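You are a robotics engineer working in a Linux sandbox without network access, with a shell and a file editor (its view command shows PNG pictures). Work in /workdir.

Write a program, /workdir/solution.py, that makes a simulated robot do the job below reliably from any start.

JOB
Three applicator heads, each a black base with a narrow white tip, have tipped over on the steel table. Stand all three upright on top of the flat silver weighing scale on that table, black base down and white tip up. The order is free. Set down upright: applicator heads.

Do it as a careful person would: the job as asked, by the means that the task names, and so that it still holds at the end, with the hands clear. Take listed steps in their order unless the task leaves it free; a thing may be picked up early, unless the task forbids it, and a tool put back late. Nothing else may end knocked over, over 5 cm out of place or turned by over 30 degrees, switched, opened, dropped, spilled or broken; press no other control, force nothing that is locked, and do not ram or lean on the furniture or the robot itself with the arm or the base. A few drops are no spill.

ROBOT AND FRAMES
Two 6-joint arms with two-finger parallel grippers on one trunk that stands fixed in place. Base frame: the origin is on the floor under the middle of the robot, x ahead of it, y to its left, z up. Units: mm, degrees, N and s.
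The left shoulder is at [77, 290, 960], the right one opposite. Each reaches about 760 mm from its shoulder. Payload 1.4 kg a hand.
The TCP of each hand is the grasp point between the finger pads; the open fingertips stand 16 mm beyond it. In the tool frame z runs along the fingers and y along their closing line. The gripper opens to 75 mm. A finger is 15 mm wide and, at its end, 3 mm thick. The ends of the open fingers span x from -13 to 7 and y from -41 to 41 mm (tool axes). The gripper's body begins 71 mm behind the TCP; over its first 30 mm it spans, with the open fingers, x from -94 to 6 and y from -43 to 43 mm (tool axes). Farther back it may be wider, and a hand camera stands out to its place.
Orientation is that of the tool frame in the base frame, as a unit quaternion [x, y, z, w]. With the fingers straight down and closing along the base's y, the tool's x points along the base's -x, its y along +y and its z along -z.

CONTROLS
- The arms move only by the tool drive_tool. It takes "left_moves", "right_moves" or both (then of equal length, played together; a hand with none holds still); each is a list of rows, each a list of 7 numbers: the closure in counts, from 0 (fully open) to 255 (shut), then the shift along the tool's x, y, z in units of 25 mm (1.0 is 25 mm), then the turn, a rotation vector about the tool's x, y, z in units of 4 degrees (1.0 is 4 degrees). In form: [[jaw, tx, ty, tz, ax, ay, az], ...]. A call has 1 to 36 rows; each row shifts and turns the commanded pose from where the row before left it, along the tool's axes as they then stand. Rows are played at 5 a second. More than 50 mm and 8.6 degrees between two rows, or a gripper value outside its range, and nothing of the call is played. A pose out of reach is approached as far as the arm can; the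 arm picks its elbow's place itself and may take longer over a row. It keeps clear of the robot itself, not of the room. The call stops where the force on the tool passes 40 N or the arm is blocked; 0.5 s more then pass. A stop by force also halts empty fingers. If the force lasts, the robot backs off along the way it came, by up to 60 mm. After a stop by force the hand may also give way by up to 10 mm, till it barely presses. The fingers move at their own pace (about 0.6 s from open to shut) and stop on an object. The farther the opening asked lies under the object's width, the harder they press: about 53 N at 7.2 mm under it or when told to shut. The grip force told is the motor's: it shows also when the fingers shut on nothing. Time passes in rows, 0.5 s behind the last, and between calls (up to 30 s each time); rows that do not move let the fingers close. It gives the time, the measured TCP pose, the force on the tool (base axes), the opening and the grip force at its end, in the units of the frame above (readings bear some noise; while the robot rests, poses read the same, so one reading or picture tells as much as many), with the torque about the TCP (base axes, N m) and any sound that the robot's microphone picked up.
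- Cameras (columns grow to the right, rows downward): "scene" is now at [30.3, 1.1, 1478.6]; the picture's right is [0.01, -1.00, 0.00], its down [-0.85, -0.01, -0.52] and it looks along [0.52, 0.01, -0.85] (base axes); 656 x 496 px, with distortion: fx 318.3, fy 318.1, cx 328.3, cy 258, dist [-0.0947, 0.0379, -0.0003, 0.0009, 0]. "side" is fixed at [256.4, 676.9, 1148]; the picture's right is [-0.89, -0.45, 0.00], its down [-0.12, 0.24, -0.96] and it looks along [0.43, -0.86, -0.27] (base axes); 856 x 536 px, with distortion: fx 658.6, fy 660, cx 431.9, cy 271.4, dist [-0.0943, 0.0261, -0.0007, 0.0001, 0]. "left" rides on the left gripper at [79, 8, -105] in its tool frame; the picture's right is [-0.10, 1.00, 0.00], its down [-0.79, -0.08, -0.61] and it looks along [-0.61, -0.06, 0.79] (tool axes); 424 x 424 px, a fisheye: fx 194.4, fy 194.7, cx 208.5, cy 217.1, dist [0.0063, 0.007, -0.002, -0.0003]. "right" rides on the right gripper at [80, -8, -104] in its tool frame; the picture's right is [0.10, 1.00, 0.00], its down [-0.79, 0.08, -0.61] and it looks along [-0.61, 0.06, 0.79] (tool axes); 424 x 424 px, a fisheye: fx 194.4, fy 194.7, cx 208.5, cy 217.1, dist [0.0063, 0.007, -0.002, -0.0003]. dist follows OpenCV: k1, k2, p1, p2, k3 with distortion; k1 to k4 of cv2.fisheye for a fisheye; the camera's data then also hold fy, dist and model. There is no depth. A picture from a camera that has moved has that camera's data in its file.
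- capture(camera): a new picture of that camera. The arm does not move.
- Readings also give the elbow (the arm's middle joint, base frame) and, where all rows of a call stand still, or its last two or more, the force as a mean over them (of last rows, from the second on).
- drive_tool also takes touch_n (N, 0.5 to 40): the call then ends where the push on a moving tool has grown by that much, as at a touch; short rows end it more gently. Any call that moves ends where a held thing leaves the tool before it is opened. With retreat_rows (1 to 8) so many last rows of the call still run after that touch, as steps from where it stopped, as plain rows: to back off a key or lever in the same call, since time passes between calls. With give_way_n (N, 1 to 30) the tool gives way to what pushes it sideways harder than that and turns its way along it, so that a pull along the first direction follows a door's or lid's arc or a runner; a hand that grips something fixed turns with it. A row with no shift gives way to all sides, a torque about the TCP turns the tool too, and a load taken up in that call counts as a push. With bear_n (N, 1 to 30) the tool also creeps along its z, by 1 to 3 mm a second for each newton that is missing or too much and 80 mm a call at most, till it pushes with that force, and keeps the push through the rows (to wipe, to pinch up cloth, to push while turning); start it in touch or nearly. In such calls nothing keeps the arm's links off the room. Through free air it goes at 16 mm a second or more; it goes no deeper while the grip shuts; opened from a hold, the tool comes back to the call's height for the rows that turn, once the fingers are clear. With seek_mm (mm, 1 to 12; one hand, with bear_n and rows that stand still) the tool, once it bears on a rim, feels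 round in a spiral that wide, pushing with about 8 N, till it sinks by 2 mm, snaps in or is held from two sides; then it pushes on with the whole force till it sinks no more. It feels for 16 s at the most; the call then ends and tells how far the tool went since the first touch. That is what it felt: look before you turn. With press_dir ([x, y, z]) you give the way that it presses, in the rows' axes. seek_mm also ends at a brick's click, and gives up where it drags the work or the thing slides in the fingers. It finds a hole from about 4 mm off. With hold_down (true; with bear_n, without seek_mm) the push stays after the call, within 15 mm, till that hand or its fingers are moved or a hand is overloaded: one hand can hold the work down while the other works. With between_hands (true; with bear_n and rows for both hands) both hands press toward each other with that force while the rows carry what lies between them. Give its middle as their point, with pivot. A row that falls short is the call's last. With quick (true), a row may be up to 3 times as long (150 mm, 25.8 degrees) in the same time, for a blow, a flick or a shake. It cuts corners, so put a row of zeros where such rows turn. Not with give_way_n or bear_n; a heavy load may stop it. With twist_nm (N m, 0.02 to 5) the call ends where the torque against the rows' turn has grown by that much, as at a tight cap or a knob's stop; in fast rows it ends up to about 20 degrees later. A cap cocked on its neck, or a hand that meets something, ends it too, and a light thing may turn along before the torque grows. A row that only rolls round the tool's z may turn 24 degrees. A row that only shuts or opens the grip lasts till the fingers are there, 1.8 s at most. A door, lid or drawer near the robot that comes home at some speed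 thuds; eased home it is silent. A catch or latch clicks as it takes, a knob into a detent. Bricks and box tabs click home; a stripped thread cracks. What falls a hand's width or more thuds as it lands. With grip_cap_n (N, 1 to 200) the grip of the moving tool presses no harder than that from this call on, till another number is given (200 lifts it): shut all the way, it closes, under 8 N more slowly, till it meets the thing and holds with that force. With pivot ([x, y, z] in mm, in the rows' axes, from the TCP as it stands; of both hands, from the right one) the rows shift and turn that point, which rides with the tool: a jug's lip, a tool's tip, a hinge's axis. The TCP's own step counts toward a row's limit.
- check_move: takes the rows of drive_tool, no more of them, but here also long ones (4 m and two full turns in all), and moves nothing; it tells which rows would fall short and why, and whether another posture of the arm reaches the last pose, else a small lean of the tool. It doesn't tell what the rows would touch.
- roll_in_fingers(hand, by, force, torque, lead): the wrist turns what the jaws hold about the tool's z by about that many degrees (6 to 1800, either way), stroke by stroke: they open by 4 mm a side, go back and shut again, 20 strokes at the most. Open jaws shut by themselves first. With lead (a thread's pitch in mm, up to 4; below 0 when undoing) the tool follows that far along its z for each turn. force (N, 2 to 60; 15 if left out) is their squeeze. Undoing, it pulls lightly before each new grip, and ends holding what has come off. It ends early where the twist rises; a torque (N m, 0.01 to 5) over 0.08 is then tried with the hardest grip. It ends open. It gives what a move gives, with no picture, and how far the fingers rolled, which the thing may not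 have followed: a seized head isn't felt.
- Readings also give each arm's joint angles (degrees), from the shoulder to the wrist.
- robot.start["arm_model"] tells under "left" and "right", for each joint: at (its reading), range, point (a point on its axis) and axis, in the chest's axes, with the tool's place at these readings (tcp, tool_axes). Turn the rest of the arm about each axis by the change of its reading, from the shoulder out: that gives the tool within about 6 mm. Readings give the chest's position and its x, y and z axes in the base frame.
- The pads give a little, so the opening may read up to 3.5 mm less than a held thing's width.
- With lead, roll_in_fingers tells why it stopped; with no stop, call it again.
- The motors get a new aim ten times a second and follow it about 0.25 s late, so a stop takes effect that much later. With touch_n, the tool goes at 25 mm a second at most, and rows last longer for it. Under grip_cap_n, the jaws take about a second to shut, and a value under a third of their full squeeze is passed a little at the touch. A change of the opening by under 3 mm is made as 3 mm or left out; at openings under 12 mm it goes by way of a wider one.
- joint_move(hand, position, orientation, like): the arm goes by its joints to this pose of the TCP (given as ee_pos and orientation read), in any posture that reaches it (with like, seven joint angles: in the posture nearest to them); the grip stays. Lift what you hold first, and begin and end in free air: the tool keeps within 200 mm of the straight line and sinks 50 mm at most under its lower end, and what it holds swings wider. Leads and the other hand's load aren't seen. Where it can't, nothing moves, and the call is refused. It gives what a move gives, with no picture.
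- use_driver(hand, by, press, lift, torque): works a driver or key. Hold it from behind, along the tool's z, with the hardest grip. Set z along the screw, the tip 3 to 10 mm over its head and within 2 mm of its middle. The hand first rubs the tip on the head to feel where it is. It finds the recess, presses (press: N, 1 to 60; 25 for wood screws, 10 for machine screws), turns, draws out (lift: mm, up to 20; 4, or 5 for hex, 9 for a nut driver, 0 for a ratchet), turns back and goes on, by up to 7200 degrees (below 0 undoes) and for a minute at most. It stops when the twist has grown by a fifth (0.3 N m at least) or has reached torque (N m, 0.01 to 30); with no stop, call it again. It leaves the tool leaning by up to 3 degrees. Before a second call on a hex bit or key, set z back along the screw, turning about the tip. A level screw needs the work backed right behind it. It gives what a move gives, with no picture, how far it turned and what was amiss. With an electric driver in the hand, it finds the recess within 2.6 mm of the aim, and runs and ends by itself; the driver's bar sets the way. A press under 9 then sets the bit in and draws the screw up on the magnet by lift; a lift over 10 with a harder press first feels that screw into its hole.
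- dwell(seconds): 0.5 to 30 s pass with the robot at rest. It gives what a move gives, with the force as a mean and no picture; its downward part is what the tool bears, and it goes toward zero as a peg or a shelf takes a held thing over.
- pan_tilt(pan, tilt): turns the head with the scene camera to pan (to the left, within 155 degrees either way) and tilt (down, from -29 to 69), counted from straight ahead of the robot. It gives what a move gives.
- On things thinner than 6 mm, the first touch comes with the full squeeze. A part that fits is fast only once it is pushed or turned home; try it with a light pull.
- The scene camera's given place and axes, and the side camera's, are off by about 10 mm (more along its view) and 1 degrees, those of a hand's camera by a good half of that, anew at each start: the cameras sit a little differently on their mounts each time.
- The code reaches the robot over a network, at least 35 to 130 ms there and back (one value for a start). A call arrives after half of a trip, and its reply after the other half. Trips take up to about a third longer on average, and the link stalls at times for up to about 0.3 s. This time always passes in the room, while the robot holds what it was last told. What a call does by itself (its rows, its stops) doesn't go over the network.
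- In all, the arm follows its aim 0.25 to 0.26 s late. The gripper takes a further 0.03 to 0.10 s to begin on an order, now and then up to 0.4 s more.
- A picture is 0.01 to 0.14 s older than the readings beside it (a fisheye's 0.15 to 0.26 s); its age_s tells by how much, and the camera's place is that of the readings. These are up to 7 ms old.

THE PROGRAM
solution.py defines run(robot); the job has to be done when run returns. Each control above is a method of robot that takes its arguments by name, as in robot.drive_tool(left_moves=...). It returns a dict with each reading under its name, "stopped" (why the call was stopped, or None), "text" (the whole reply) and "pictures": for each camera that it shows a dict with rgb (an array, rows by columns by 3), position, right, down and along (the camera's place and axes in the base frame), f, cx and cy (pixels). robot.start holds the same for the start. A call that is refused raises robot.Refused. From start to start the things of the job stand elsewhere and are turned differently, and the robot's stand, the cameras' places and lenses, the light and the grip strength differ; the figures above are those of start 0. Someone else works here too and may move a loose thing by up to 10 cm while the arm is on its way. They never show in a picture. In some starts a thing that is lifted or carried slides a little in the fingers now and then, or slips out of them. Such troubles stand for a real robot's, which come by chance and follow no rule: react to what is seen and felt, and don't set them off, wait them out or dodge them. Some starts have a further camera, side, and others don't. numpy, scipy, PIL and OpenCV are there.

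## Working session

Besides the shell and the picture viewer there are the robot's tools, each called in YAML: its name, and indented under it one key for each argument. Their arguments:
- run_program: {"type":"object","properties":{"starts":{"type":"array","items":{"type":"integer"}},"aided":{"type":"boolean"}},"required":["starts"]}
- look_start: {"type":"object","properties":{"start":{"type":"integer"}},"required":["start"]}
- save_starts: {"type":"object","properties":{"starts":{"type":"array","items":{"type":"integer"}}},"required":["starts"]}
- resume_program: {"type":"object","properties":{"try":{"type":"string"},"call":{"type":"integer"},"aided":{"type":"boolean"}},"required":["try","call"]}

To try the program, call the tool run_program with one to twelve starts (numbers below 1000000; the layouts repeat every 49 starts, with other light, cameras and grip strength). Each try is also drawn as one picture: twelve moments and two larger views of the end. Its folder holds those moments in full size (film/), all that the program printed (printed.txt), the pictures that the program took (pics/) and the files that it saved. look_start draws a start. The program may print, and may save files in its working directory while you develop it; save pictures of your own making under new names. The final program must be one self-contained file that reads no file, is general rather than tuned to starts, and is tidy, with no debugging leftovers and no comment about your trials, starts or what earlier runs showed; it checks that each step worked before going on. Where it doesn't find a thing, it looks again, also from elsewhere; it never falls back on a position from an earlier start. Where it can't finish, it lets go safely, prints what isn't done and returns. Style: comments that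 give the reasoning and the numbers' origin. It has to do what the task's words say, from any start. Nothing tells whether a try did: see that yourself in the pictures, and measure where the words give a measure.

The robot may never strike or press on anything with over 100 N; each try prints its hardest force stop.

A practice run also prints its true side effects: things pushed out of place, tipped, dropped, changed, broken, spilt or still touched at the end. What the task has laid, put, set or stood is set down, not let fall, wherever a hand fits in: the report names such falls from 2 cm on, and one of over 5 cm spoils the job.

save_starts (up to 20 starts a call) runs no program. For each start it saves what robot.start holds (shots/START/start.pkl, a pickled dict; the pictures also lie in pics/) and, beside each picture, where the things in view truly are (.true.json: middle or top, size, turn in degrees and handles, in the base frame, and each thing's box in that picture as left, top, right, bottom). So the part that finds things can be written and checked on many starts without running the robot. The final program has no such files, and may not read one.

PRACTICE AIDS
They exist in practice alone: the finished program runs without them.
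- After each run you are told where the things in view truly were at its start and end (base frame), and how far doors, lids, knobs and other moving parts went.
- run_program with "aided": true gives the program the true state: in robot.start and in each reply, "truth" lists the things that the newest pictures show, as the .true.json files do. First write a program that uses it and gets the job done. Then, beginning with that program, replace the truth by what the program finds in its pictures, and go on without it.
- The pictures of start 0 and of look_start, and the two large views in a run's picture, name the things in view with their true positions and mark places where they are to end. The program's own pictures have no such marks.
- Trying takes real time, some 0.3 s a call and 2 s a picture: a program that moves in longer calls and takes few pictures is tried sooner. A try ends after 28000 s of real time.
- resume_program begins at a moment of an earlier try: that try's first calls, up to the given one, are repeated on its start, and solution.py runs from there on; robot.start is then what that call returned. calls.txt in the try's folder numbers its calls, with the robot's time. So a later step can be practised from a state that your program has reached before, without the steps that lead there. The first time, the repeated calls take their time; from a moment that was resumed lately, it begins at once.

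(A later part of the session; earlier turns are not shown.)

View /tmp/m.png

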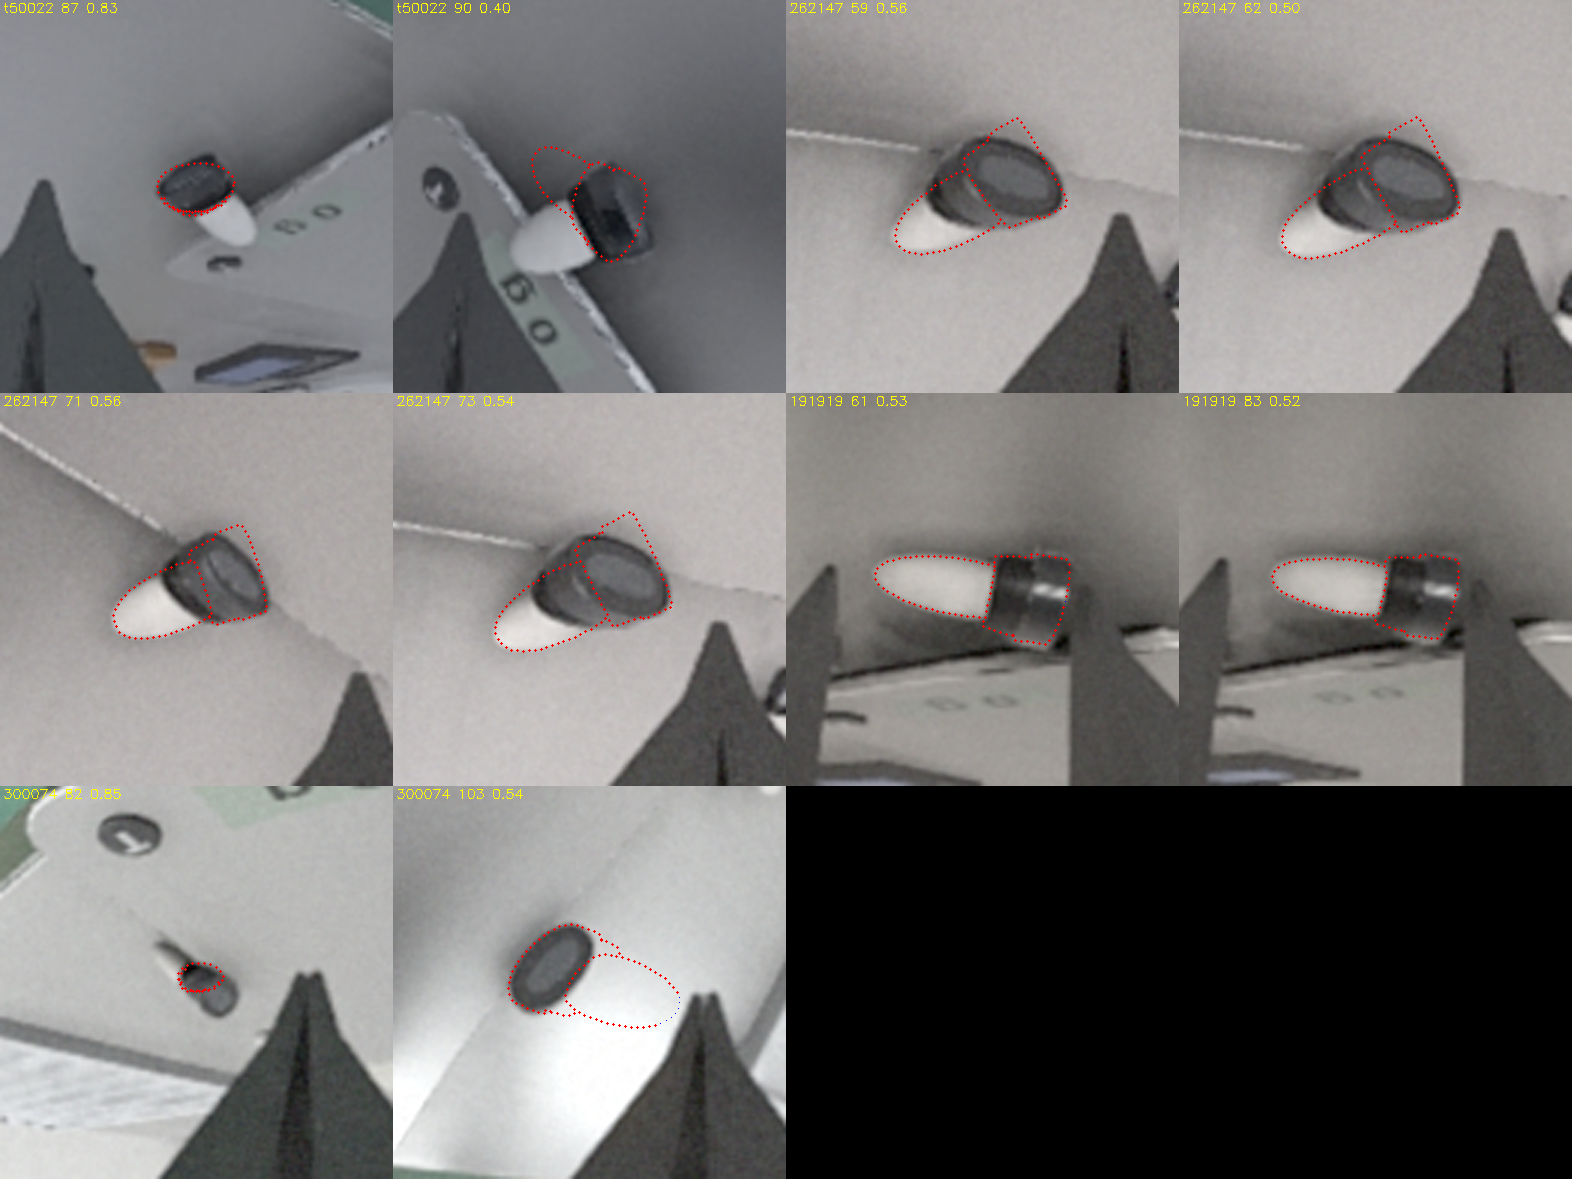

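```bash
cd /workdir; cat src/build.sh; wc -l src/*.py; cat src/e_job.py
```

```text
#!/bin/sh
cd /workdir/src
if [ "$1" = final ]; then cat a_geometry.py b_vision.py c_plan.py d_arm.py e_job.py > ../solution.py
else cat a_geometry.py b_vision.py c_plan.py d_arm.py e_job.py z_debug.py > ../solution.py; fi
python3 -m py_compile ../solution.py && rm -rf ../__pycache__
  246 src/a_geometry.py
  387 src/b_vision.py
  269 src/c_plan.py
  143 src/d_arm.py
  373 src/e_job.py
   68 src/z_debug.py
 1486 total
# ------------------------------------------------------------------- the job

# (kind, snug), from the move that takes a head farthest and leaves the most to spare
MOVES = [(kind, snug) for snug in (False, True) for kind in ("stand", "fetch", "drag")]
CLEAR_VIEW = 0.66       # in clear view the scale scores over 0.8, and other places under 0.6


class Job:
    def __init__(self, robot):
        self.robot = robot
        self.arms = {hand: Arm(robot, hand) for hand in SIDE}
        self.offsets = {}       # for each arm: where it finds a thing, less where the scene camera does
        self.gaze = None
        self.survey = None
        self.stood = []         # (spot, leeway) of heads that a hand camera has seen standing
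        self.attempts = []      # (head, hand, move); one that worked left the head lying otherwise
        self.put_back = None    # the hand's pose where it took what it holds

    def offset(self, hand):
        """The level part is mostly the scene camera's error, so the other arm's is a fair first guess."""
        return self.offsets.get(hand, next(iter(self.offsets.values()), np.zeros(3)) * [1, 1, 0])

    def planner(self, hand, seen, snug=False):
        return Planner(hand, self.survey, self.offset(hand), seen, snug)

    def plan(self, move, hand, seen, head):
        kind, snug = move
        return getattr(self.planner(hand, seen, snug), kind)(head)

    def ground(self, arm, without=None):
        """The map for swings, with 18 mm to spare for the arm's lag."""
        return Ground(self.survey, self.offset(arm.hand), 18, without)

    def tried(self, head, hand, move):
        return sum(head.is_like(before) and (hand, move) == (by, made) for before, by, made in self.attempts)

    # Looking

    def scene_view(self, gaze=None):
        if gaze and gaze != self.gaze:
            self.robot.pan_tilt(pan=gaze[0], tilt=gaze[1])
            self.gaze = gaze
        return View(self.robot.capture(camera="scene")["pictures"]["scene"])

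    def park(self, arm):
        """Hand up and out to the side, clear of the table and of the scene camera's view."""
        p, R = np.array([300.0, 430.0 * SIDE[arm.hand], 970.0]), tool(20 * SIDE[arm.hand], 20)
        arm.set_jaw(0)      # shut fingers hide the least from the hand camera
        if self.survey:
            arm.travel(p, R, self.ground(arm))
        else:
            arm.line(p, R, 40)

    def take_survey(self):
        """Find scale and heads. Where one is missing, look again with the head turned, at last with the hands."""
        survey = None
        for gaze in ((0, 48), (15, 52), (-15, 44), (0, 48)):
            view = self.scene_view(gaze)
            score, scale = find_scale(view)
            if score > CLEAR_VIEW:
                edge = find_front_edge(view)
                heads, stood = self.heads_in(view, scale, edge)
                done = [head for head in stood if scale.carries(head.spot)]
                survey = Survey(view, scale, edge, find_clutter(view, scale, edge, heads), heads, done)
                if len(heads) == HEADS:
                    break
        if not survey:
            raise Setback("the scale is not in view")
        self.survey, self.stood = survey, [(head.spot, 8) for head in stood]
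        for arm in self.arms.values():
            if len(survey.heads) < HEADS and not self.to_do():
                self.search(arm)

    def heads_in(self, view, scale, edge):
        """All heads in a scene picture, and those that a hand camera saw standing and that haven't stirred.

        From afar, a head that lies with its tip away looks much like one that stands, and
        two that stand in line look like one that lies, so the scene camera only confirms.
        """
        clear, faint = [], []
        for spot, leeway in self.stood:
            score, head = match_head(view, Head(spot, 0.0, "base"), leeway - 2, 90)
            if score > 0.7 and norm(head.spot - spot) < leeway:
                view.hide(head.place(HEAD_POINTS), 1)
                clear.append(head)
            elif score > 0.5 and norm(head.spot - spot) < leeway:
                faint.append(head)
        # One by the rim, or seen edge-on, shows only faintly. It counts unless something fits better.
        heads = clear + find_heads(view, scale, edge)
        heads = (heads + [head for head in faint if head.is_apart(heads, 30)])[:HEADS]
        return heads, [head for head in clear + faint if head in heads]

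    def search(self, arm):
        """Add to the survey what a hand camera finds from two places over the table's front."""
        survey = self.survey
        for y in (30, 170):
            self.go_to_look(arm, np.array([survey.edge + 110, y * SIDE[arm.hand], TABLE + 35]))
            view = arm.view().moved(np.eye(3), -self.offset(arm.hand))
            # At 300 mm a head can seem 80 mm farther off than it is; beyond 400 its distance is a guess.
            found = [head for head in find_heads(view, survey.scale, survey.edge) if norm(head.spot - view.p) < 400]
            for known in survey.heads:
                distances = [norm(head.spot - known.spot) for head in found]
                if min(distances, default=np.inf) < 90:
                    del found[np.argmin(distances)]
            for head in found[:HEADS - len(survey.heads)]:
                score, fit = match_head(survey.view, head, 27, 15)
                survey.heads.append(fit if score > 0.55 else head)
                survey.clutter &= norm((MAP_POINTS - head.spot)[..., :2]) > 60      # it passed for clutter
            if len(survey.heads) == HEADS:
                break
        self.park(arm)

    def note_standing(self, arm, head, seen):
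        """Enter a head that stands on the platter in the survey; a hand's view of it is good to 25 mm."""
        head = head.shifted(-self.offset(arm.hand))
        head.spot[2] = SCALE_TOP
        self.survey.heads[self.survey.heads.index(seen)] = head
        self.stood.append((head.spot, 25))

    def go_to_look(self, arm, spot):
        """Put the hand short of a spot and beside it, so that both cameras see it."""
        p = spot + [-55, 85 * SIDE[arm.hand], 80]
        poses = [tool(bearing(arm.hand, p), tilt) for tilt in range(20, 56, 5)]
        R = next((R for R in poses if inverse(arm.hand, p, R)[1] < 495), poses[-1])
        arm.travel(p, R, self.ground(arm))

    def inspect(self, arm, seen):
        """Measure a surveyed head in the arm's frame, and with it the two frames' offset."""
        spot = seen.spot + self.offset(arm.hand)
        self.go_to_look(arm, spot)
        close_view = arm.view()
        for radius in (24, 48) if arm.hand in self.offsets else (48,):      # a known offset narrows the search
            score, head = identify_head(close_view, spot, radius)
            if score > 0.6 and norm(head.spot - spot) < radius + 24:
                break
        else:
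            raise Setback("the hand camera does not find the head")
        # The level part of the offset holds only if the scene camera sees the head still in its place.
        view = self.scene_view()
        was_there, is_there = (match_head(picture, seen, 6, 0)[0] > 0.7 for picture in (self.survey.view, view))
        if was_there and not is_there and self.tried(seen, arm.hand, "look") < 2:
            raise Setback("the head has been moved")
        if head.standing == seen.standing:
            self.offsets[arm.hand] = np.where([is_there, is_there, True], head.spot - seen.spot, self.offset(arm.hand))
        self.follow_scale(view)
        return head

    def follow_scale(self, view):
        """Follow the scale if someone has moved it; False if it seems to have, but too much is hidden."""
        scale = self.survey.scale
        stay = find_scale(view, scale.middle, 6, scale.heading)[0]
        score, scale = find_scale(view, scale.middle, 130)
        if score > max(stay + 0.08, CLEAR_VIEW):
            self.survey.scale = scale
        return not stay + 0.08 < score <= CLEAR_VIEW

    # Moves

    def come_down(self, arm, head, grip, ground, height):
        """Bring the hand to a height over its pose at a head, looking and correcting on the way."""
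        arm.set_jaw(grip.opening)
        p, R = grip.pose(head)
        arm.travel(p + 50 * UP, R, ground)
        best = 0
        for attempt in range(7):
            view = arm.view()
            rests = [head.rest] if attempt or head.standing else ["flat", "side"]   # plainest from above
            score, found = best_rest(view, [replace(head, rest=rest) for rest in rests], 15 if attempt else 24, 15)
            if score < 0.55:
                raise Setback("the head is not where it was")
            head, best = corrected(head, found, view, faint=score < best - 0.12), max(best, score)
            # At a joint's limit, a skewed grip only turns the head, but one out of level rolls it over.
            poses = [grip.pose(replace(head, heading=head.heading + skew)) for skew in (0, 4, -4)]
            poses = [pose for pose in poses if arm.reaches(*pose)]
            if not poses:
                raise Setback("the head is out of reach that way")
            p, R = poses[0]
            miss = arm.p - p
            # Shutting centres the head along the closing line; across it the pads are narrow.
            across = np.cross(R[:, 1], UP)
            off = max(abs(dot(miss, across)) / 2.5, abs(dot(miss, np.cross(across, UP))) / 4) / (1 + attempt / 8)
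            # A hand that is tilted a little more than it reads meets the table some millimetres early.
            if off < 1 and miss[2] < height + 3 + attempt:
                return head
            if miss[2] < 12:        # fingertips on the table would stick: hop
                arm.line(arm.p + 10 * UP, R)
            if miss[2] > 35 or off > 2:
                arm.line(p + max(22, height) * UP, R)
            else:
                arm.line(p + (height + 7) * UP, R)
                arm.line(p + (height - 2) * UP, R, 5, learn=False)
        raise Setback("the fingers do not get into place")

    def pick(self, arm, head, grip, ground):
        """Take a head and lift it a little higher than the scale, which someone may push into its way."""
        head = self.come_down(arm, head, grip, ground, 0)
        self.put_back = arm.p, arm.R
        arm.grip(0)
        load = Load(head, arm.p, arm.R)
        self.check_grip(arm, load)
        arm.line(arm.p + 26 * UP, arm.R)
        self.check_grip(arm, load)
        return load

    def check_grip(self, arm, load):
        """The pads give by up to 3.5 mm, and the neck is 3 mm slimmer than the ring."""
        if not -6.5 < arm.opening - np.ptp(load.points()[:, 1]) < 4:
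            raise Setback(f"the head is not in the fingers as it should be (opening {arm.opening:.0f} mm)")

    def look_at_load(self, arm, load):
        """Measure a head in the fingers, where it may have slid or tipped.

        A fit that takes the ring out from between the pads has caught on something behind it.
        """
        score, head = match_head(arm.tool_view().moved(load.R, load.p), load.head, 9, 0, pitch=10)
        now = replace(load, head=head)
        slid = now.points(8 * UP) - load.points(8 * UP)
        return now if score > 0.7 and norm(slid[::2]) < 6 else load

    def let_go(self, arm):
        """Open by 10 mm a side and draw the fingers back and up."""
        arm.grip(min(arm.opening + 20, 75))
        self.put_back = None
        arm.line(arm.p + 45 * UP - 30 * arm.R[:, 2], arm.R, 14)

    def stand(self, arm, seen, head, grip):
        later_hands = [self.hands_for(other)[0] for other in self.to_do() if other is not seen]

        def plan(load):
            found = self.planner(arm.hand, seen).set_up(load, later_hands)
            if not found:
                raise Setback("no free spot on the scale is in reach")
            return found

        def carry():
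            """In this posture the hand can be 20 mm lower than it reads, so it stays well above."""
            spot, p, R = plan(load)
            arm.travel(p + 34 * UP, R, self.ground(arm, seen), load.points())
            self.check_grip(arm, load)
            return spot, p, R

        plan(grip.load(head))
        load = self.pick(arm, head, grip, self.ground(arm, seen))
        self.follow_scale(self.scene_view())
        carry()
        if not self.follow_scale(self.scene_view()):       # get the hand out of the way and see
            arm.travel(load.p + 26 * UP, load.R, self.ground(arm, seen), load.points())
            self.follow_scale(self.scene_view())
            carry()
        load = self.look_at_load(arm, load)
        spot, p, R = carry()
        if not arm.touch_down(p, R, 24, 26):
            raise Setback("the scale is not under the head")
        self.check_grip(arm, load)
        spot = spot + arm.p - p
        self.let_go(arm)
        score, stood = identify_head(arm.view(), spot, 21)
        if score < 0.55 or not stood.standing:
            raise Setback("the head was not seen to stay upright")
        self.note_standing(arm, stood, seen)

    def fetch(self, arm, seen, head, grip, goal):
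        load = self.pick(arm, head, grip, self.ground(arm, seen))
        for _ in range(3):
            # The close look has corrected the head's place, and so the goal's.
            p, R = grip.pose(Head(goal.spot + load.head.spot - head.spot, goal.heading, load.head.rest))
            arm.travel(p + 28 * UP, R, self.ground(arm, seen), load.points())
            self.check_grip(arm, load)
            scale = self.survey.scale
            self.follow_scale(self.scene_view())
            if self.survey.scale is scale:
                break
            plans = (self.planner(arm.hand, seen, snug).fetch(head, grip) for snug in (False, True))
            goal = next(filter(None, plans), (grip, head))[1]
        if not arm.touch_down(p, R, 14, 28):
            raise Setback("the table is not under the head")
        self.let_go(arm)

    def drag(self, arm, seen, head, grip, way):
        p, R = grip.pose(self.come_down(arm, head, grip, self.ground(arm, seen), 20))
        pressed = p - 15 * UP       # about 5 N; and if the finger misses, it just meets the table
        arm.line(pressed, R, 6, learn=False)
        arm.line(pressed + way, R, 9, learn=False, start=pressed)
        arm.line(p + way + 45 * UP, R, 14, start=pressed + way)

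    def advance(self, arm, seen):
        """Look at a head and make the best move; one that has failed twice here comes last."""
        self.attempts.append((seen, arm.hand, "look"))
        head = self.inspect(arm, seen)
        if head.standing and self.survey.scale.carries(head.spot - self.offset(arm.hand)):
            return self.note_standing(arm, head, seen)
        for move in sorted(MOVES, key=lambda move: self.tried(seen, arm.hand, move) // 2):
            self.attempts.append((seen, arm.hand, move))
            plan = self.plan(move, arm.hand, seen, head)
            if plan:
                return getattr(self, move[0])(arm, seen, head, *plan)
        raise Setback("this arm has no way to move the head")

    def recover(self, arm):
        """Set down whatever is still held where it was taken, and get the fingers clear."""
        arm.wait(3)     # fingers that have just lost their load are still closing
        if self.put_back and arm.opening > 2:
            p, R = self.put_back
            if norm(arm.p - p) > 25:
                arm.travel(p + 28 * UP, R, self.ground(arm), np.array([[0, 0, 25.0]]))
            if norm(arm.p - p) > 8:
                arm.touch_down(p, R, 18, 28)
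            self.let_go(arm)
        else:
            self.put_back = None
            arm.line(arm.p + 50 * UP, arm.R)

    # What to do next

    def hands_for(self, head):
        """Both hands, that of the head's side first."""
        return ("left", "right") if head.spot[1] > 30 else ("right", "left")

    def to_do(self):
        """One in the way on the platter goes first; then, side by side, the nearer before the farther."""
        return sorted((head for head in self.survey.heads if head not in self.survey.done),
                      key=lambda head: (head.spot[2] < SCALE_TOP - 9, self.hands_for(head)[0] == "left", head.spot[0]))

    def choose(self):
        """The next head and the arm that has the best move for it, or None if all has been tried."""
        for patience in (2, 4):
            for head in self.to_do():
                hands = [hand for hand in self.hands_for(head) if self.tried(head, hand, "look") < 2 * patience]
                for move in MOVES:
                    for hand in hands:
                        if (self.tried(head, hand, move) < patience
                                and self.plan(move, hand, head, head.shifted(self.offset(hand)))):
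                            return self.arms[hand], head
                # Seen from close by, there may be a way after all, or nothing left to do.
                if hands and self.tried(head, hands[0], "look") < patience / 2:
                    return self.arms[hands[0]], head
        return None

    def safely(self, action, *arguments):
        """Carry out an action; False if it did not work out."""
        try:
            action(*arguments)
            return True
        except (Setback, self.robot.Refused) as setback:
            print(f"Setback: {setback}.")
            return False

    def insist(self, action, arm):
        """A stop, such as that for a lost load, can end the next call too: try three times."""
        return any(self.safely(action, arm) for _ in range(3))

    def work(self):
        for arm in self.arms.values():
            self.insist(self.park, arm)
        for _ in range(40):     # three moves a head are the most that a smooth run needs
            choice = self.safely(self.take_survey) and self.choose()
            if not choice:
                return
            arm, head = choice
            if not self.safely(self.advance, arm, head) and not self.insist(self.recover, arm):
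                self.insist(self.let_go, arm)
            self.insist(self.park, arm)
        self.safely(self.take_survey)


def run(robot):
    job = Job(robot)
    job.work()
    done = len(job.survey.done) if job.survey else 0
    if done == HEADS:
        print("All three heads stand upright on the scale.")
    else:
        print(f"Not done: {HEADS - done} of the {HEADS} heads could not be stood upright on the scale.")
```

```bash
cd /workdir; cat src/d_arm.py
```

```text
# -------------------------------------------------------------------- motion

# Friction holds each joint back by about this much, which comes to +-10 mm at the fingers.
FRICTION = np.array([0.15, 0.9, 0.7, 0.55, 0.4, 0.33])
GRIP_N = 15     # ample for so light a thing, and too little to flick it away


class Arm:
    """One arm with its hand camera. Poses are those read; what it sees is placed by them too."""

    def __init__(self, robot, hand):
        self.robot, self.hand = robot, hand
        self.read(robot.start)
        self.aim = self.p, self.R   # rows are steps from the pose last commanded
        self.jaw = 0.0
        self.lead_up, self.lead_down = FRICTION.copy(), -FRICTION
        picture = robot.start["pictures"].get(hand) or self.capture()
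        self.mount = calibrate_mount(View(picture).moved(self.R.T, -self.R.T @ self.p), self.opening)

    def read(self, reply):
        self.p = np.array(reply[self.hand + "_ee_pos"], float)
        self.R = Rotation.from_quat(reply[self.hand + "_orientation"]).as_matrix()
        self.q = inverse(self.hand, self.p, self.R)[0]
        self.opening = reply[self.hand + "_grip_width"]

    def joints(self, p, R):
        return np.clip(inverse(self.hand, p, R)[0], JOINT_MIN + 2, JOINT_MAX - 2)

    def reaches(self, p, R):
        reached, axes = forward(self.hand, self.joints(p, R))
        return norm(reached - p) < 3 and norm(rotvec(axes.T @ R)) < 1

    def capture(self):
        return self.robot.capture(camera=self.hand)["pictures"][self.hand]

    def tool_view(self):
        """A new picture, in tool axes."""
        view = View(self.capture())
        view.p, view.R = self.mount.p, self.mount.R
        view.hide_hand(self.opening)
        return view

    def view(self):
        return self.tool_view().moved(self.R, self.p)

    def play(self, poses):
        """Command a list of poses, a row each; steps over the limit for a row are split."""
        rows, aims = [], []
        p0, R0 = self.aim
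        for p1, R1 in poses:
            turn = rotvec(R0.T @ R1)
            n = int(max(norm(p1 - p0) / 48, norm(turn) / 8.4)) + 1
            shift, step = (p1 - p0) / n, rot(turn / n)
            for _ in range(n):
                rows.append([self.jaw, *map(float, R0.T @ shift / 25), *map(float, turn / n / 4)])
                p0, R0 = p0 + shift, R0 @ step
                aims.append((p0, R0))
        for i in range(0, len(rows), 36):
            reply = self.robot.drive_tool(**{self.hand + "_moves": rows[i:i + 36]}, grip_cap_n=GRIP_N)
            self.read(reply)
            self.aim = aims[i:i + 36][-1]
            if reply["stopped"]:
                self.aim = self.p, self.R
                raise Setback(f"the {self.hand} arm stopped: {reply['stopped']}")

    def follow(self, path, step, learn=True):
        """Play a finely sampled joint path at up to step mm a row, easing in and out.

        Each joint is commanded ahead of its path by its friction. After a move in free
        air that lead is set to what the joint did lag.
        """
        p, R = forward(self.hand, path)
        turns = norm(rotvec(np.swapaxes(R[:-1], 1, 2) @ R[1:]))
        rows = np.r_[0, np.cumsum(np.maximum(norm(np.diff(p, axis=0)) / step, turns / 7) + 1e-9)]
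        t = np.linspace(0, 1, int(1.4 * rows[-1]) + 3)
        t = (0.35 * t + 0.65 * (1 - np.cos(np.pi * t)) / 2) * rows[-1]
        path = np.stack([np.interp(t, rows, joint) for joint in path.T], 1)
        lead = inverse(self.hand, *self.aim)[0] - self.q
        aims = []
        for q, dq in zip(path[1:], np.diff(path, axis=0)):
            lead = lead + np.minimum(np.abs(dq) / 0.08, 1) * (np.where(dq > 0, self.lead_up, self.lead_down) - lead)
            aims.append(forward(self.hand, q + lead))
        self.play(aims + aims[-1:])
        if learn:
            lag, last = np.clip(path[-1] + lead - self.q, -2.5, 2.5), path[-1] - path[-min(len(path), 5)]
            self.lead_up += 0.6 * (last > 0.4) * (lag - self.lead_up)
            self.lead_down += 0.6 * (last < -0.4) * (lag - self.lead_down)

    def line(self, p, R, step=10, learn=True, start=None):
        """Go straight to a pose, from where the hand is or, in touch, from the last goal."""
        p0, R0 = (self.p, self.R) if start is None else (start, R)
        f = np.linspace(0, 1, 20)[:, None]
        self.follow(self.joints(p0 + f * (p - p0), rot(f * rotvec(R @ R0.T)) @ R0), step, learn)

    def travel(self, p, R, ground, load=None):
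        """Swing by the joints to a pose, no higher than is needed to pass 18 mm over all things."""
        points = hand_points(max(self.opening, 75 * (1 - self.jaw / 255)))
        points = points if load is None else np.vstack([points, load])
        f = np.linspace(0, 1, 80)
        way, axes = forward(self.hand, self.q + f[:, None] * (self.joints(p, R) - self.q))
        ends = way[[0, -1]]
        way[:, 2] = np.interp(f, [0, 1], ends[:, 2])
        z = way[:, 2] + np.maximum(18 - ground.clearance(way, axes, points), 0)
        z = (z - 250 * np.abs(f - f[:, None])).max(1)       # ramps instead of steps
        way[:, 2] = np.minimum(np.maximum.accumulate(z), np.maximum.accumulate(z[::-1])[::-1])
        path = self.joints(np.vstack([ends[0], way, ends[1]]), axes[np.r_[0, :len(f), -1]])
        self.follow(path, 40 if load is None else 25)

    def set_jaw(self, opening):
        """The opening for the rows to come."""
        self.jaw = 255 * (1 - opening / 75)

    def wait(self, rows):
        self.play([self.aim] * rows)

    def grip(self, opening):
        """Shut (which takes a second under the cap on the force) or open, and stay in place."""
        self.set_jaw(opening)
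        self.wait(4 if opening else 7)

    def ease(self):
        """Stop pressing: aimed at where it is, the arm is held there by its friction."""
        self.play([(self.p, self.R)] * 2)

    def touch_down(self, p, R, above, below):
        """Lower in small steps past a pose till the hand stays behind; True if it met something.

        Friction alone can hold it for a step and up to 8 mm over its goal, but hardly for
        two steps. The arm gives by 3 mm a newton, so this presses with some 4 N.
        """
        goal = p + above * UP
        self.line(goal, R)
        heights = [np.inf, self.p[2]]
        while goal[2] > p[2] - below:
            self.line(goal - 4 * UP, R, 5, learn=False, start=goal)
            goal = goal - 4 * UP
            heights.append(self.p[2])
            if self.p[2] - goal[2] > (7 if max(heights[-3:]) - heights[-1] < 2 else 11):
                self.ease()
                return True
        return False
```

```bash
cd /workdir; cat src/a_geometry.py; cat src/z_debug.py; cat dev/z_rim.py
```

```text
"""Stand three tipped-over applicator heads upright on the weighing scale.

A head is stood up in one grip: the fingers take its black base across the
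width while the hand leans over the white tip, and set it down with the hand
leaning the other way. The arm can take that grip only near the table's front,
so a head that lies badly is first fetched there, and one that lies too far off
to be pinched is first drawn nearer under a fingertip.

Each round surveys the table with the scene camera, measures one head with a
hand camera and makes one of these three moves. Slips, falls and things moved
by someone else therefore show in the next survey and are simply dealt with.

Units are mm and degrees, in the base frame unless said otherwise.
"""
import copy
from dataclasses import dataclass, replace

import cv2
import numpy as np
from scipy.ndimage import map_coordinates, uniform_filter
from scipy.spatial.transform import Rotation

HEADS = 3
TABLE = 800.0                           # height of the table's top
SCALE_TOP = TABLE + 18.0
SCALE_HALF = np.array([110.0, 85.0])    # half the platter's length and width
BUTTON = np.array([85.0, 55.0])         # tare button, from the platter's middle
BACK_ROW = 335.0                        # from the front edge; the tall things stand behind this
UP = np.array([0.0, 0.0, 1.0])
SIDE = {"left": 1, "right": -1}


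class Setback(Exception):
    """A move did not work out; the next round looks afresh."""


# ------------------------------------------------------------------ geometry

def rot(vector):
    return Rotation.from_rotvec(np.radians(vector)).as_matrix()


def rotvec(R):
    return np.degrees(Rotation.from_matrix(R).as_rotvec())


def about(axis, angle):
    """Turns about x, y or z (axis 0, 1, 2), for an array of angles of any shape."""
    a = np.radians(angle)
    i, j = (axis + 1) % 3, (axis + 2) % 3
    R = np.zeros(np.shape(a) + (3, 3))
    R[..., axis, axis] = 1
    R[..., i, i] = R[..., j, j] = np.cos(a)
    R[..., j, i], R[..., i, j] = np.sin(a), -np.sin(a)
    return R


def level(azimuth):
    """Level unit vector towards an azimuth."""
    return about(2, azimuth)[..., 0]


def dot(a, b):
    return (a * b).sum(-1)


def norm(v):
    return np.linalg.norm(v, axis=-1)


def wrap(angle):
    return (angle + 180) % 360 - 180


def grid(*axes):
    """All combinations of the given values, one flat array per argument."""
    return [g.ravel() for g in np.meshgrid(*axes, indexing="ij")]


def tool(azimuth, tilt, roll=0.0):
    """Hand orientation: fingers down, then tipped towards the azimuth by tilt.

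    Without roll the closing line is level. A positive tilt lowers the camera's
    side of the hand, a negative one the side of the fingers' fins.
    """
    return about(2, azimuth) @ about(1, 180 - np.asarray(tilt, float)) @ about(2, roll)


# ---------------------------------------------------------------- kinematics
# Lengths and joint ranges are those of robot.start["arm_model"]: a turret, three
# parallel joints (shoulder, elbow, wrist pitch), wrist yaw and roll.

TURRET = {hand: np.array([60.0, 300.0 * s, 960.0]) for hand, s in SIDE.items()}
SHOULDER_OUT, UPPER_ARM, FOREARM, WRIST, HAND, TCP_ASIDE = 20.0, 264.0, 252.3, 74.0, 166.1, 44.6
ELBOW_STRAIGHT = 13.76
JOINT_MIN = np.array([-148.0, -88, 2, -88, 2, -118])
JOINT_MAX = np.array([173.0, 118, 175, 88, 178, 118])
MAX_SPAN = 511.0    # shoulder to wrist; in the last 5 mm the elbow moves erratically


def inverse(hand, p, R):
    """Joint angles for poses of the TCP, and the span that they ask of the arm."""
    s, x, z = SIDE[hand], R[..., 0], R[..., 2]
    wrist = p - HAND * z - TCP_ASIDE * x - TURRET[hand]
    turret = np.degrees(np.arctan2(wrist[..., 1], wrist[..., 0]))
    out, across = level(turret), level(turret + 90)
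    link = z - dot(z, across)[..., None] * across
    link = link / norm(link)[..., None]
    r, h = dot(wrist - WRIST * link, out) - SHOULDER_OUT, (wrist - WRIST * link)[..., 2]
    span = np.hypot(r, h)
    bend = np.arccos((np.minimum(span, MAX_SPAN) ** 2 - UPPER_ARM ** 2 - FOREARM ** 2)
                     / (2 * UPPER_ARM * FOREARM))
    shoulder = np.degrees(np.arctan2(r, h) - np.arctan2(FOREARM * np.sin(bend),
                                                        UPPER_ARM + FOREARM * np.cos(bend)))
    elbow = np.degrees(bend) + ELBOW_STRAIGHT
    pitch = np.degrees(np.arctan2(dot(link, out), link[..., 2])) % 360 - shoulder - elbow
    yaw = 90 + s * np.degrees(np.arcsin(np.clip(dot(z, across), -1, 1)))
    x0 = np.cross(across, link)
    roll = np.degrees(np.arctan2(dot(np.cross(x0, x), z), dot(x0, x)))
    return np.stack([-s * turret, shoulder, elbow, pitch, yaw, -s * roll], -1), span


def forward(hand, q):
    """Poses of the TCP for joint angles."""
    s = SIDE[hand]
    turret = about(2, -s * q[..., 0])
    upper = turret @ about(1, q[..., 1])
    fore = upper @ about(1, q[..., 2] - ELBOW_STRAIGHT)
    link = fore @ about(1, q[..., 3] + ELBOW_STRAIGHT)
    R = link @ about(0, s * (90 - q[..., 4])) @ about(2, -s * q[..., 5])
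    p = (TURRET[hand] + SHOULDER_OUT * turret[..., 0] + UPPER_ARM * upper[..., 2]
         + FOREARM * fore[..., 2] + WRIST * link[..., 2] + HAND * R[..., 2] + TCP_ASIDE * R[..., 0])
    return p, R


def bearing(hand, xy):
    """Azimuth in which an arm reaches out to a place."""
    d = np.asarray(xy)[..., :2] - TURRET[hand][:2]
    return np.degrees(np.arctan2(d[..., 1], d[..., 0]))


# -------------------------------------------------------------------- shapes

# A finger's outline in tool axes, measured in hand-camera pictures. Its straight
# edge runs along x = 7, on the camera's side; its fin widens to the other side.
FINGER_Z = np.array([-56.0, -48, -40, -30, -20, -10, 0, 8, 14, 16])
FINGER_THICK = np.array([23.2, 22.3, 18.95, 14.85, 10.65, 6.8, 5.1, 3.7, 2.7, 0.9])
FIN_Z = np.array([16.0, 13, 5, -5, -15, -25, -33])
FIN_X = np.array([-4.6, -7.5, -14.8, -21.9, -28.3, -34.9, -40.1])
TIP_STRAIGHT = np.array([7.0, 0.0, 16.0])   # the two corners of a pad's end, 15 mm apart
TIP_FIN = np.array([-8.0, 0.0, 16.0])


def finger_outline(side, opening):
    """Outer edge from root to tip, the pad's end, then back along the fin."""
    line = np.array([(7, y, z) for y, z in zip(FINGER_THICK, FINGER_Z)] + [(6.5, 0, 16)]
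                    + [(x, 0, z) for x, z in zip(FIN_X, FIN_Z)], float)
    line[:, 1] = side * (line[:, 1] + opening / 2)
    return line


def hand_points(opening):
    """Points on the fingers, body, camera and wrist, for clearance checks."""
    fin_x = np.interp(-FINGER_Z, np.r_[-FIN_Z, 56], np.r_[FIN_X, -94])
    thick = np.maximum(FINGER_THICK, 3)
    parts = [np.c_[7 + f * (fin_x - 7), side * (opening / 2 + g * thick), FINGER_Z]
             for side in (1, -1) for f in (0, 0.5, 1) for g in (0, 1)]
    parts.append(np.c_[tuple(grid(np.linspace(-94, 6, 5), np.linspace(-43, 43, 5), [-71, -101]))])
    parts.append([(x, y, z) for y in (-18, 0, 18) for x, z in
                  ((87, -99), (101, -117), (75, -108), (55, -125), (30, -125))])
    angle, z = grid(np.arange(0, 360, 45), np.arange(-125, -230, -25))
    parts.append(38 * level(angle) + np.outer(z, UP) - [TCP_ASIDE, 0, 0])
    return np.vstack(parts)


def ovals(*sections):
    t = np.linspace(0, 2 * np.pi, 32, endpoint=False)
    c, s = (np.sign(v) * np.abs(v) ** 0.95 for v in (np.cos(t), np.sin(t)))
    return np.vstack([np.c_[w * c, d * s, np.full(len(t), a)] for a, w, d in sections])


# A head as three convex parts, fitted to close-up pictures. Each section is
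# (distance from the base's face, half width, half thickness).
RING = ovals((0, 15.3, 8.85), (8, 14.85, 9.1))
NECK = ovals((8, 13.7, 8.4), (16.2, 12.9, 7.1))
WHITE_TIP = ovals((16.2, 9.3, 5.25), (21, 10.4, 5.3), (26, 10.25, 5.5), (31, 9.7, 5),
                  (36, 8.6, 4.1), (40, 6.8, 3), (42.5, 4.7, 1.9), (43.7, 2.5, 1.1))
HEAD_POINTS = np.vstack([RING, NECK, WHITE_TIP])
# The ways it can rest, as (turn of its own frame, height of its middle). It lies
# on ring and tip, so its axis dips: by 9 degrees when flat, by 12.6 on its narrow side.
RESTS = {"flat": (about(0, 99.0), 6.8),
         "side": (about(0, 102.6) @ about(2, 90.0), 11.5),
         "base": (np.eye(3), 22.0)}


@dataclass(eq=False)
class Head:
    """A head at rest. Lying, its tip points to the heading; standing, a flat side does."""
    spot: np.ndarray    # the point of the table or scale below its middle
    heading: float
    rest: str = "flat"
    lean: tuple = (0.0, 0.0)    # pitch and roll, as seen by a hand whose own tilt is a little off

    @property
    def standing(self):
        return self.rest == "base"

    def place(self, points):
        """Points of the head's own frame in the base frame."""
        turn, height = RESTS[self.rest]
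        points = (points - 22 * UP) @ turn.T + height * UP
        return points @ (about(2, self.heading + 90) @ rot([*self.lean, 0])).T + self.spot

    def shifted(self, shift):
        return replace(self, spot=self.spot + shift)

    def is_apart(self, others, distance):
        return all(norm(self.spot - other.spot) > distance for other in others)

    def is_like(self, other):
        return norm(self.spot - other.spot) < 15 and (self.standing or abs(wrap(self.heading - other.heading)) < 25)


@dataclass
class Scale:
    middle: np.ndarray  # of the platter's top
    heading: float      # of its length, towards the display

    def local(self, points):
        return ((points - self.middle) @ about(2, self.heading))[..., :2]

    def place(self, xy):
        xy = np.asarray(xy, float)
        return self.middle + xy @ about(2, self.heading)[:, :2].T

    def inset(self, points):
        """How far inside the platter's edge points lie; negative outside."""
        return (SCALE_HALF - np.abs(self.local(points))).min(-1)

    def carries(self, spot):
        return self.inset(spot) > 18    # a head's whole base, not just its middle

    def corners(self):
        return self.place(SCALE_HALF * [(1, 1), (1, -1), (-1, -1), (-1, 1)])




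# ---- development logging
import pickle as _pk, time as _time
np.set_printoptions(precision=1, suppress=True, linewidth=220)
_S = dict(t=0, truth=None, snaps=[], n=0, setbacks=0)
_MAX_SETBACKS = 12
def _truth():
    return [(t['centre'], t['yaw'], t['tilt']) for t in _S['truth'] or [] if t['name'] == 'applicator head']
class _Robot:
    def __init__(s, robot): s._r = robot; s.start = robot.start; s.Refused = robot.Refused
    def __getattr__(s, name):
        f = getattr(s._r, name)
        def call(**kw):
            r = f(**kw); _S['n'] += 1
            _S['t'] = r.get('t', _S['t'])
            if r.get('pictures'): _S['truth'] = r.get('truth')
            if r.get('stopped'): _log('   STOP', r['stopped'])
            _snd = [l for l in r.get('text', '').split('\n') if 'sound' in l.lower() or 'heard' in l.lower()]
            if _snd: _log('   SOUND', _snd)
            _S['last'] = r
            return r
        return call
_print = print
_F = open('log.txt', 'w')
def _log(*a): _print(f"[{_S['n']:3d} {_S['t']:5.0f}]", *a, file=_F, flush=True)
def print(*a): _log(*a); _print(_S['n'], *a)
def _h(h): return f"{h.spot} h{wrap(h.heading):.0f}{' STANDING' if h.standing else ' SIDE' if h.rest == 'side' else ''}"
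def _wrap(owner, name, after=None, before=None):
    f = getattr(owner, name) if owner else globals()[name]
    def g(*a, **k):
        if before: before(*a, **k)
        r = f(*a, **k)
        if after: after(r, *a, **k)
        return r
    setattr(owner, name, g) if owner else globals().__setitem__(name, g)
def _moved(r, s, p, R, *a, **k):
    _log('     err', s.p - p, rotvec(s.R @ R.T), 'at', s.p, f'D{inverse(s.hand, s.p, s.R)[1]:.0f} w{s.opening:.1f}', 'F', np.array(_S['last'][s.hand + '_contact_force']))
_wrap(Arm, 'line', _moved); _wrap(Arm, 'travel', _moved)
_wrap(Arm, 'grip', lambda r, s, w: _log('   grip', round(w), '->', s.opening))
_wrap(Arm, 'touch_down', lambda r, s, p, *a: _log('   touch', r, s.p - p))
def _view(r, s):
    _S['snaps'].append(dict(n=_S['n'], hand=s.hand, p=s.p, R=s.R, w=s.opening, mount=(s.mount.p, s.mount.R), truth=_S['truth'], fits=[]))
_wrap(Arm, 'tool_view', _view)
def _fit(r, view, guess, *a, **k):
    if view.fisheye:
        h = r[1]
        _S['snaps'][-1]['fits'].append(dict(score=r[0], head=(h.spot, h.heading, h.rest, h.lean), guess=(guess.spot, guess.heading, guess.rest), cam=(view.p, view.R)))
        _pk.dump(_S['snaps'], open('snaps.pkl', 'wb'))
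        _log(f'   fit {r[0]:.2f}', _h(h), 'd', h.spot - guess.spot, 'lean', np.array(h.lean), _truth() or '')
_wrap(None, 'match_head', _fit)
_wrap(None, 'find_scale', lambda r, view, *a: _log(f"   scale {a[1:2]} {r[0]:.2f}", r[1].middle[:2], f'{wrap(r[1].heading):.0f}'))
_wrap(Job, 'take_survey', lambda r, s: s.survey and _log('SURVEY edge', s.survey.edge, [_h(h) + ' DONE' * (h in s.survey.done) for h in s.survey.heads], _truth() or ''))
_wrap(Job, 'inspect', lambda r, s, arm, seen: _log('  inspected', arm.hand, _h(r), 'offset', s.offset(arm.hand)))
def _g(g): return f"o{g.opening} tilt{np.degrees(np.arccos(-g.R[2, 2])):.0f} cost{g.cost:.0f}"
_wrap(Job, 'stand', before=lambda s, arm, seen, h, g: _log('STAND', arm.hand, _g(g)))
_wrap(Job, 'fetch', before=lambda s, arm, seen, h, g, goal: _log('FETCH', arm.hand, _g(g), '->', _h(goal)))
_wrap(Job, 'drag', before=lambda s, arm, seen, h, g, way: _log('DRAG', arm.hand, _g(g), way))
_wrap(Job, 'come_down', lambda r, s, arm, h, g, *a: _log('  in place, miss', (arm.p - g.pose(r)[0]) @ about(2, r.heading)))
_wrap(Planner, 'set_up', lambda r, s, load, *a: r and _log('  spot', r[0], f'az{np.degrees(np.arctan2(r[2][1, 2], r[2][0, 2])):.0f} tilt{np.degrees(np.arccos(-r[2][2, 2])):.0f} of {load.upright():.0f} inset{s.survey.scale.inset(r[0] - s.offset):.0f}'))
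def _count(*a): _S['setbacks'] += 1
_wrap(Job, 'recover', before=_count)
_choose = Job.choose
Job.choose = lambda s: _choose(s) if _S['setbacks'] < _MAX_SETBACKS else None
_run = run
def run(robot):
    _run(_Robot(robot))
    _log('end')

# ---- emulated trouble: the load slips out over the rim
_MAX_SETBACKS = 12
_H = dict(left=1, rng=None, load=None)
_J = {}
_init = Job.__init__
def _i(s, r): _J['job'] = s; _init(s, r)
Job.__init__ = _i
_tr = Arm.travel
def _travel(s, p, R, ground, load=None):
    if _H['rng'] is None: _H['rng'] = np.random.default_rng(int(abs(s.robot.start['left_ee_pos'][0] * 1000 + s.robot.start['right_ee_pos'][1] * 10)) + 1)
    j = _J['job']
    _H['load'] = None
    if load is not None and len(load) > 1 and _H['left'] and j.survey.scale.inset(p - j.offset(s.hand)) > 0 > j.survey.scale.inset(s.p - j.offset(s.hand)):
        _H['load'] = load
    try: return _tr(s, p, R, ground, load)
    finally: _H['load'] = None
Arm.travel = _travel
_fo = Arm.follow
def _follow(s, path, step, learn=True):
    if _H['load'] is None: return _fo(s, path, step, learn)
    mid = _H['load'].mean(0); _H['load'] = None; _H['left'] -= 1
    j = _J['job']
    p, R = forward(s.hand, path)
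    ins = j.survey.scale.inset(p + R @ mid - j.offset(s.hand))
    want = _H['rng'].uniform(-14, 2)
    k = np.argmax(ins > want)
    _fo(s, path[:max(3, k + 1)], step, learn)
    _log('HOOK slip at', round(want), s.p)
    s.grip(s.opening + 12); s.set_jaw(0)
    raise Setback('emulated slip')
Arm.follow = _follow
```

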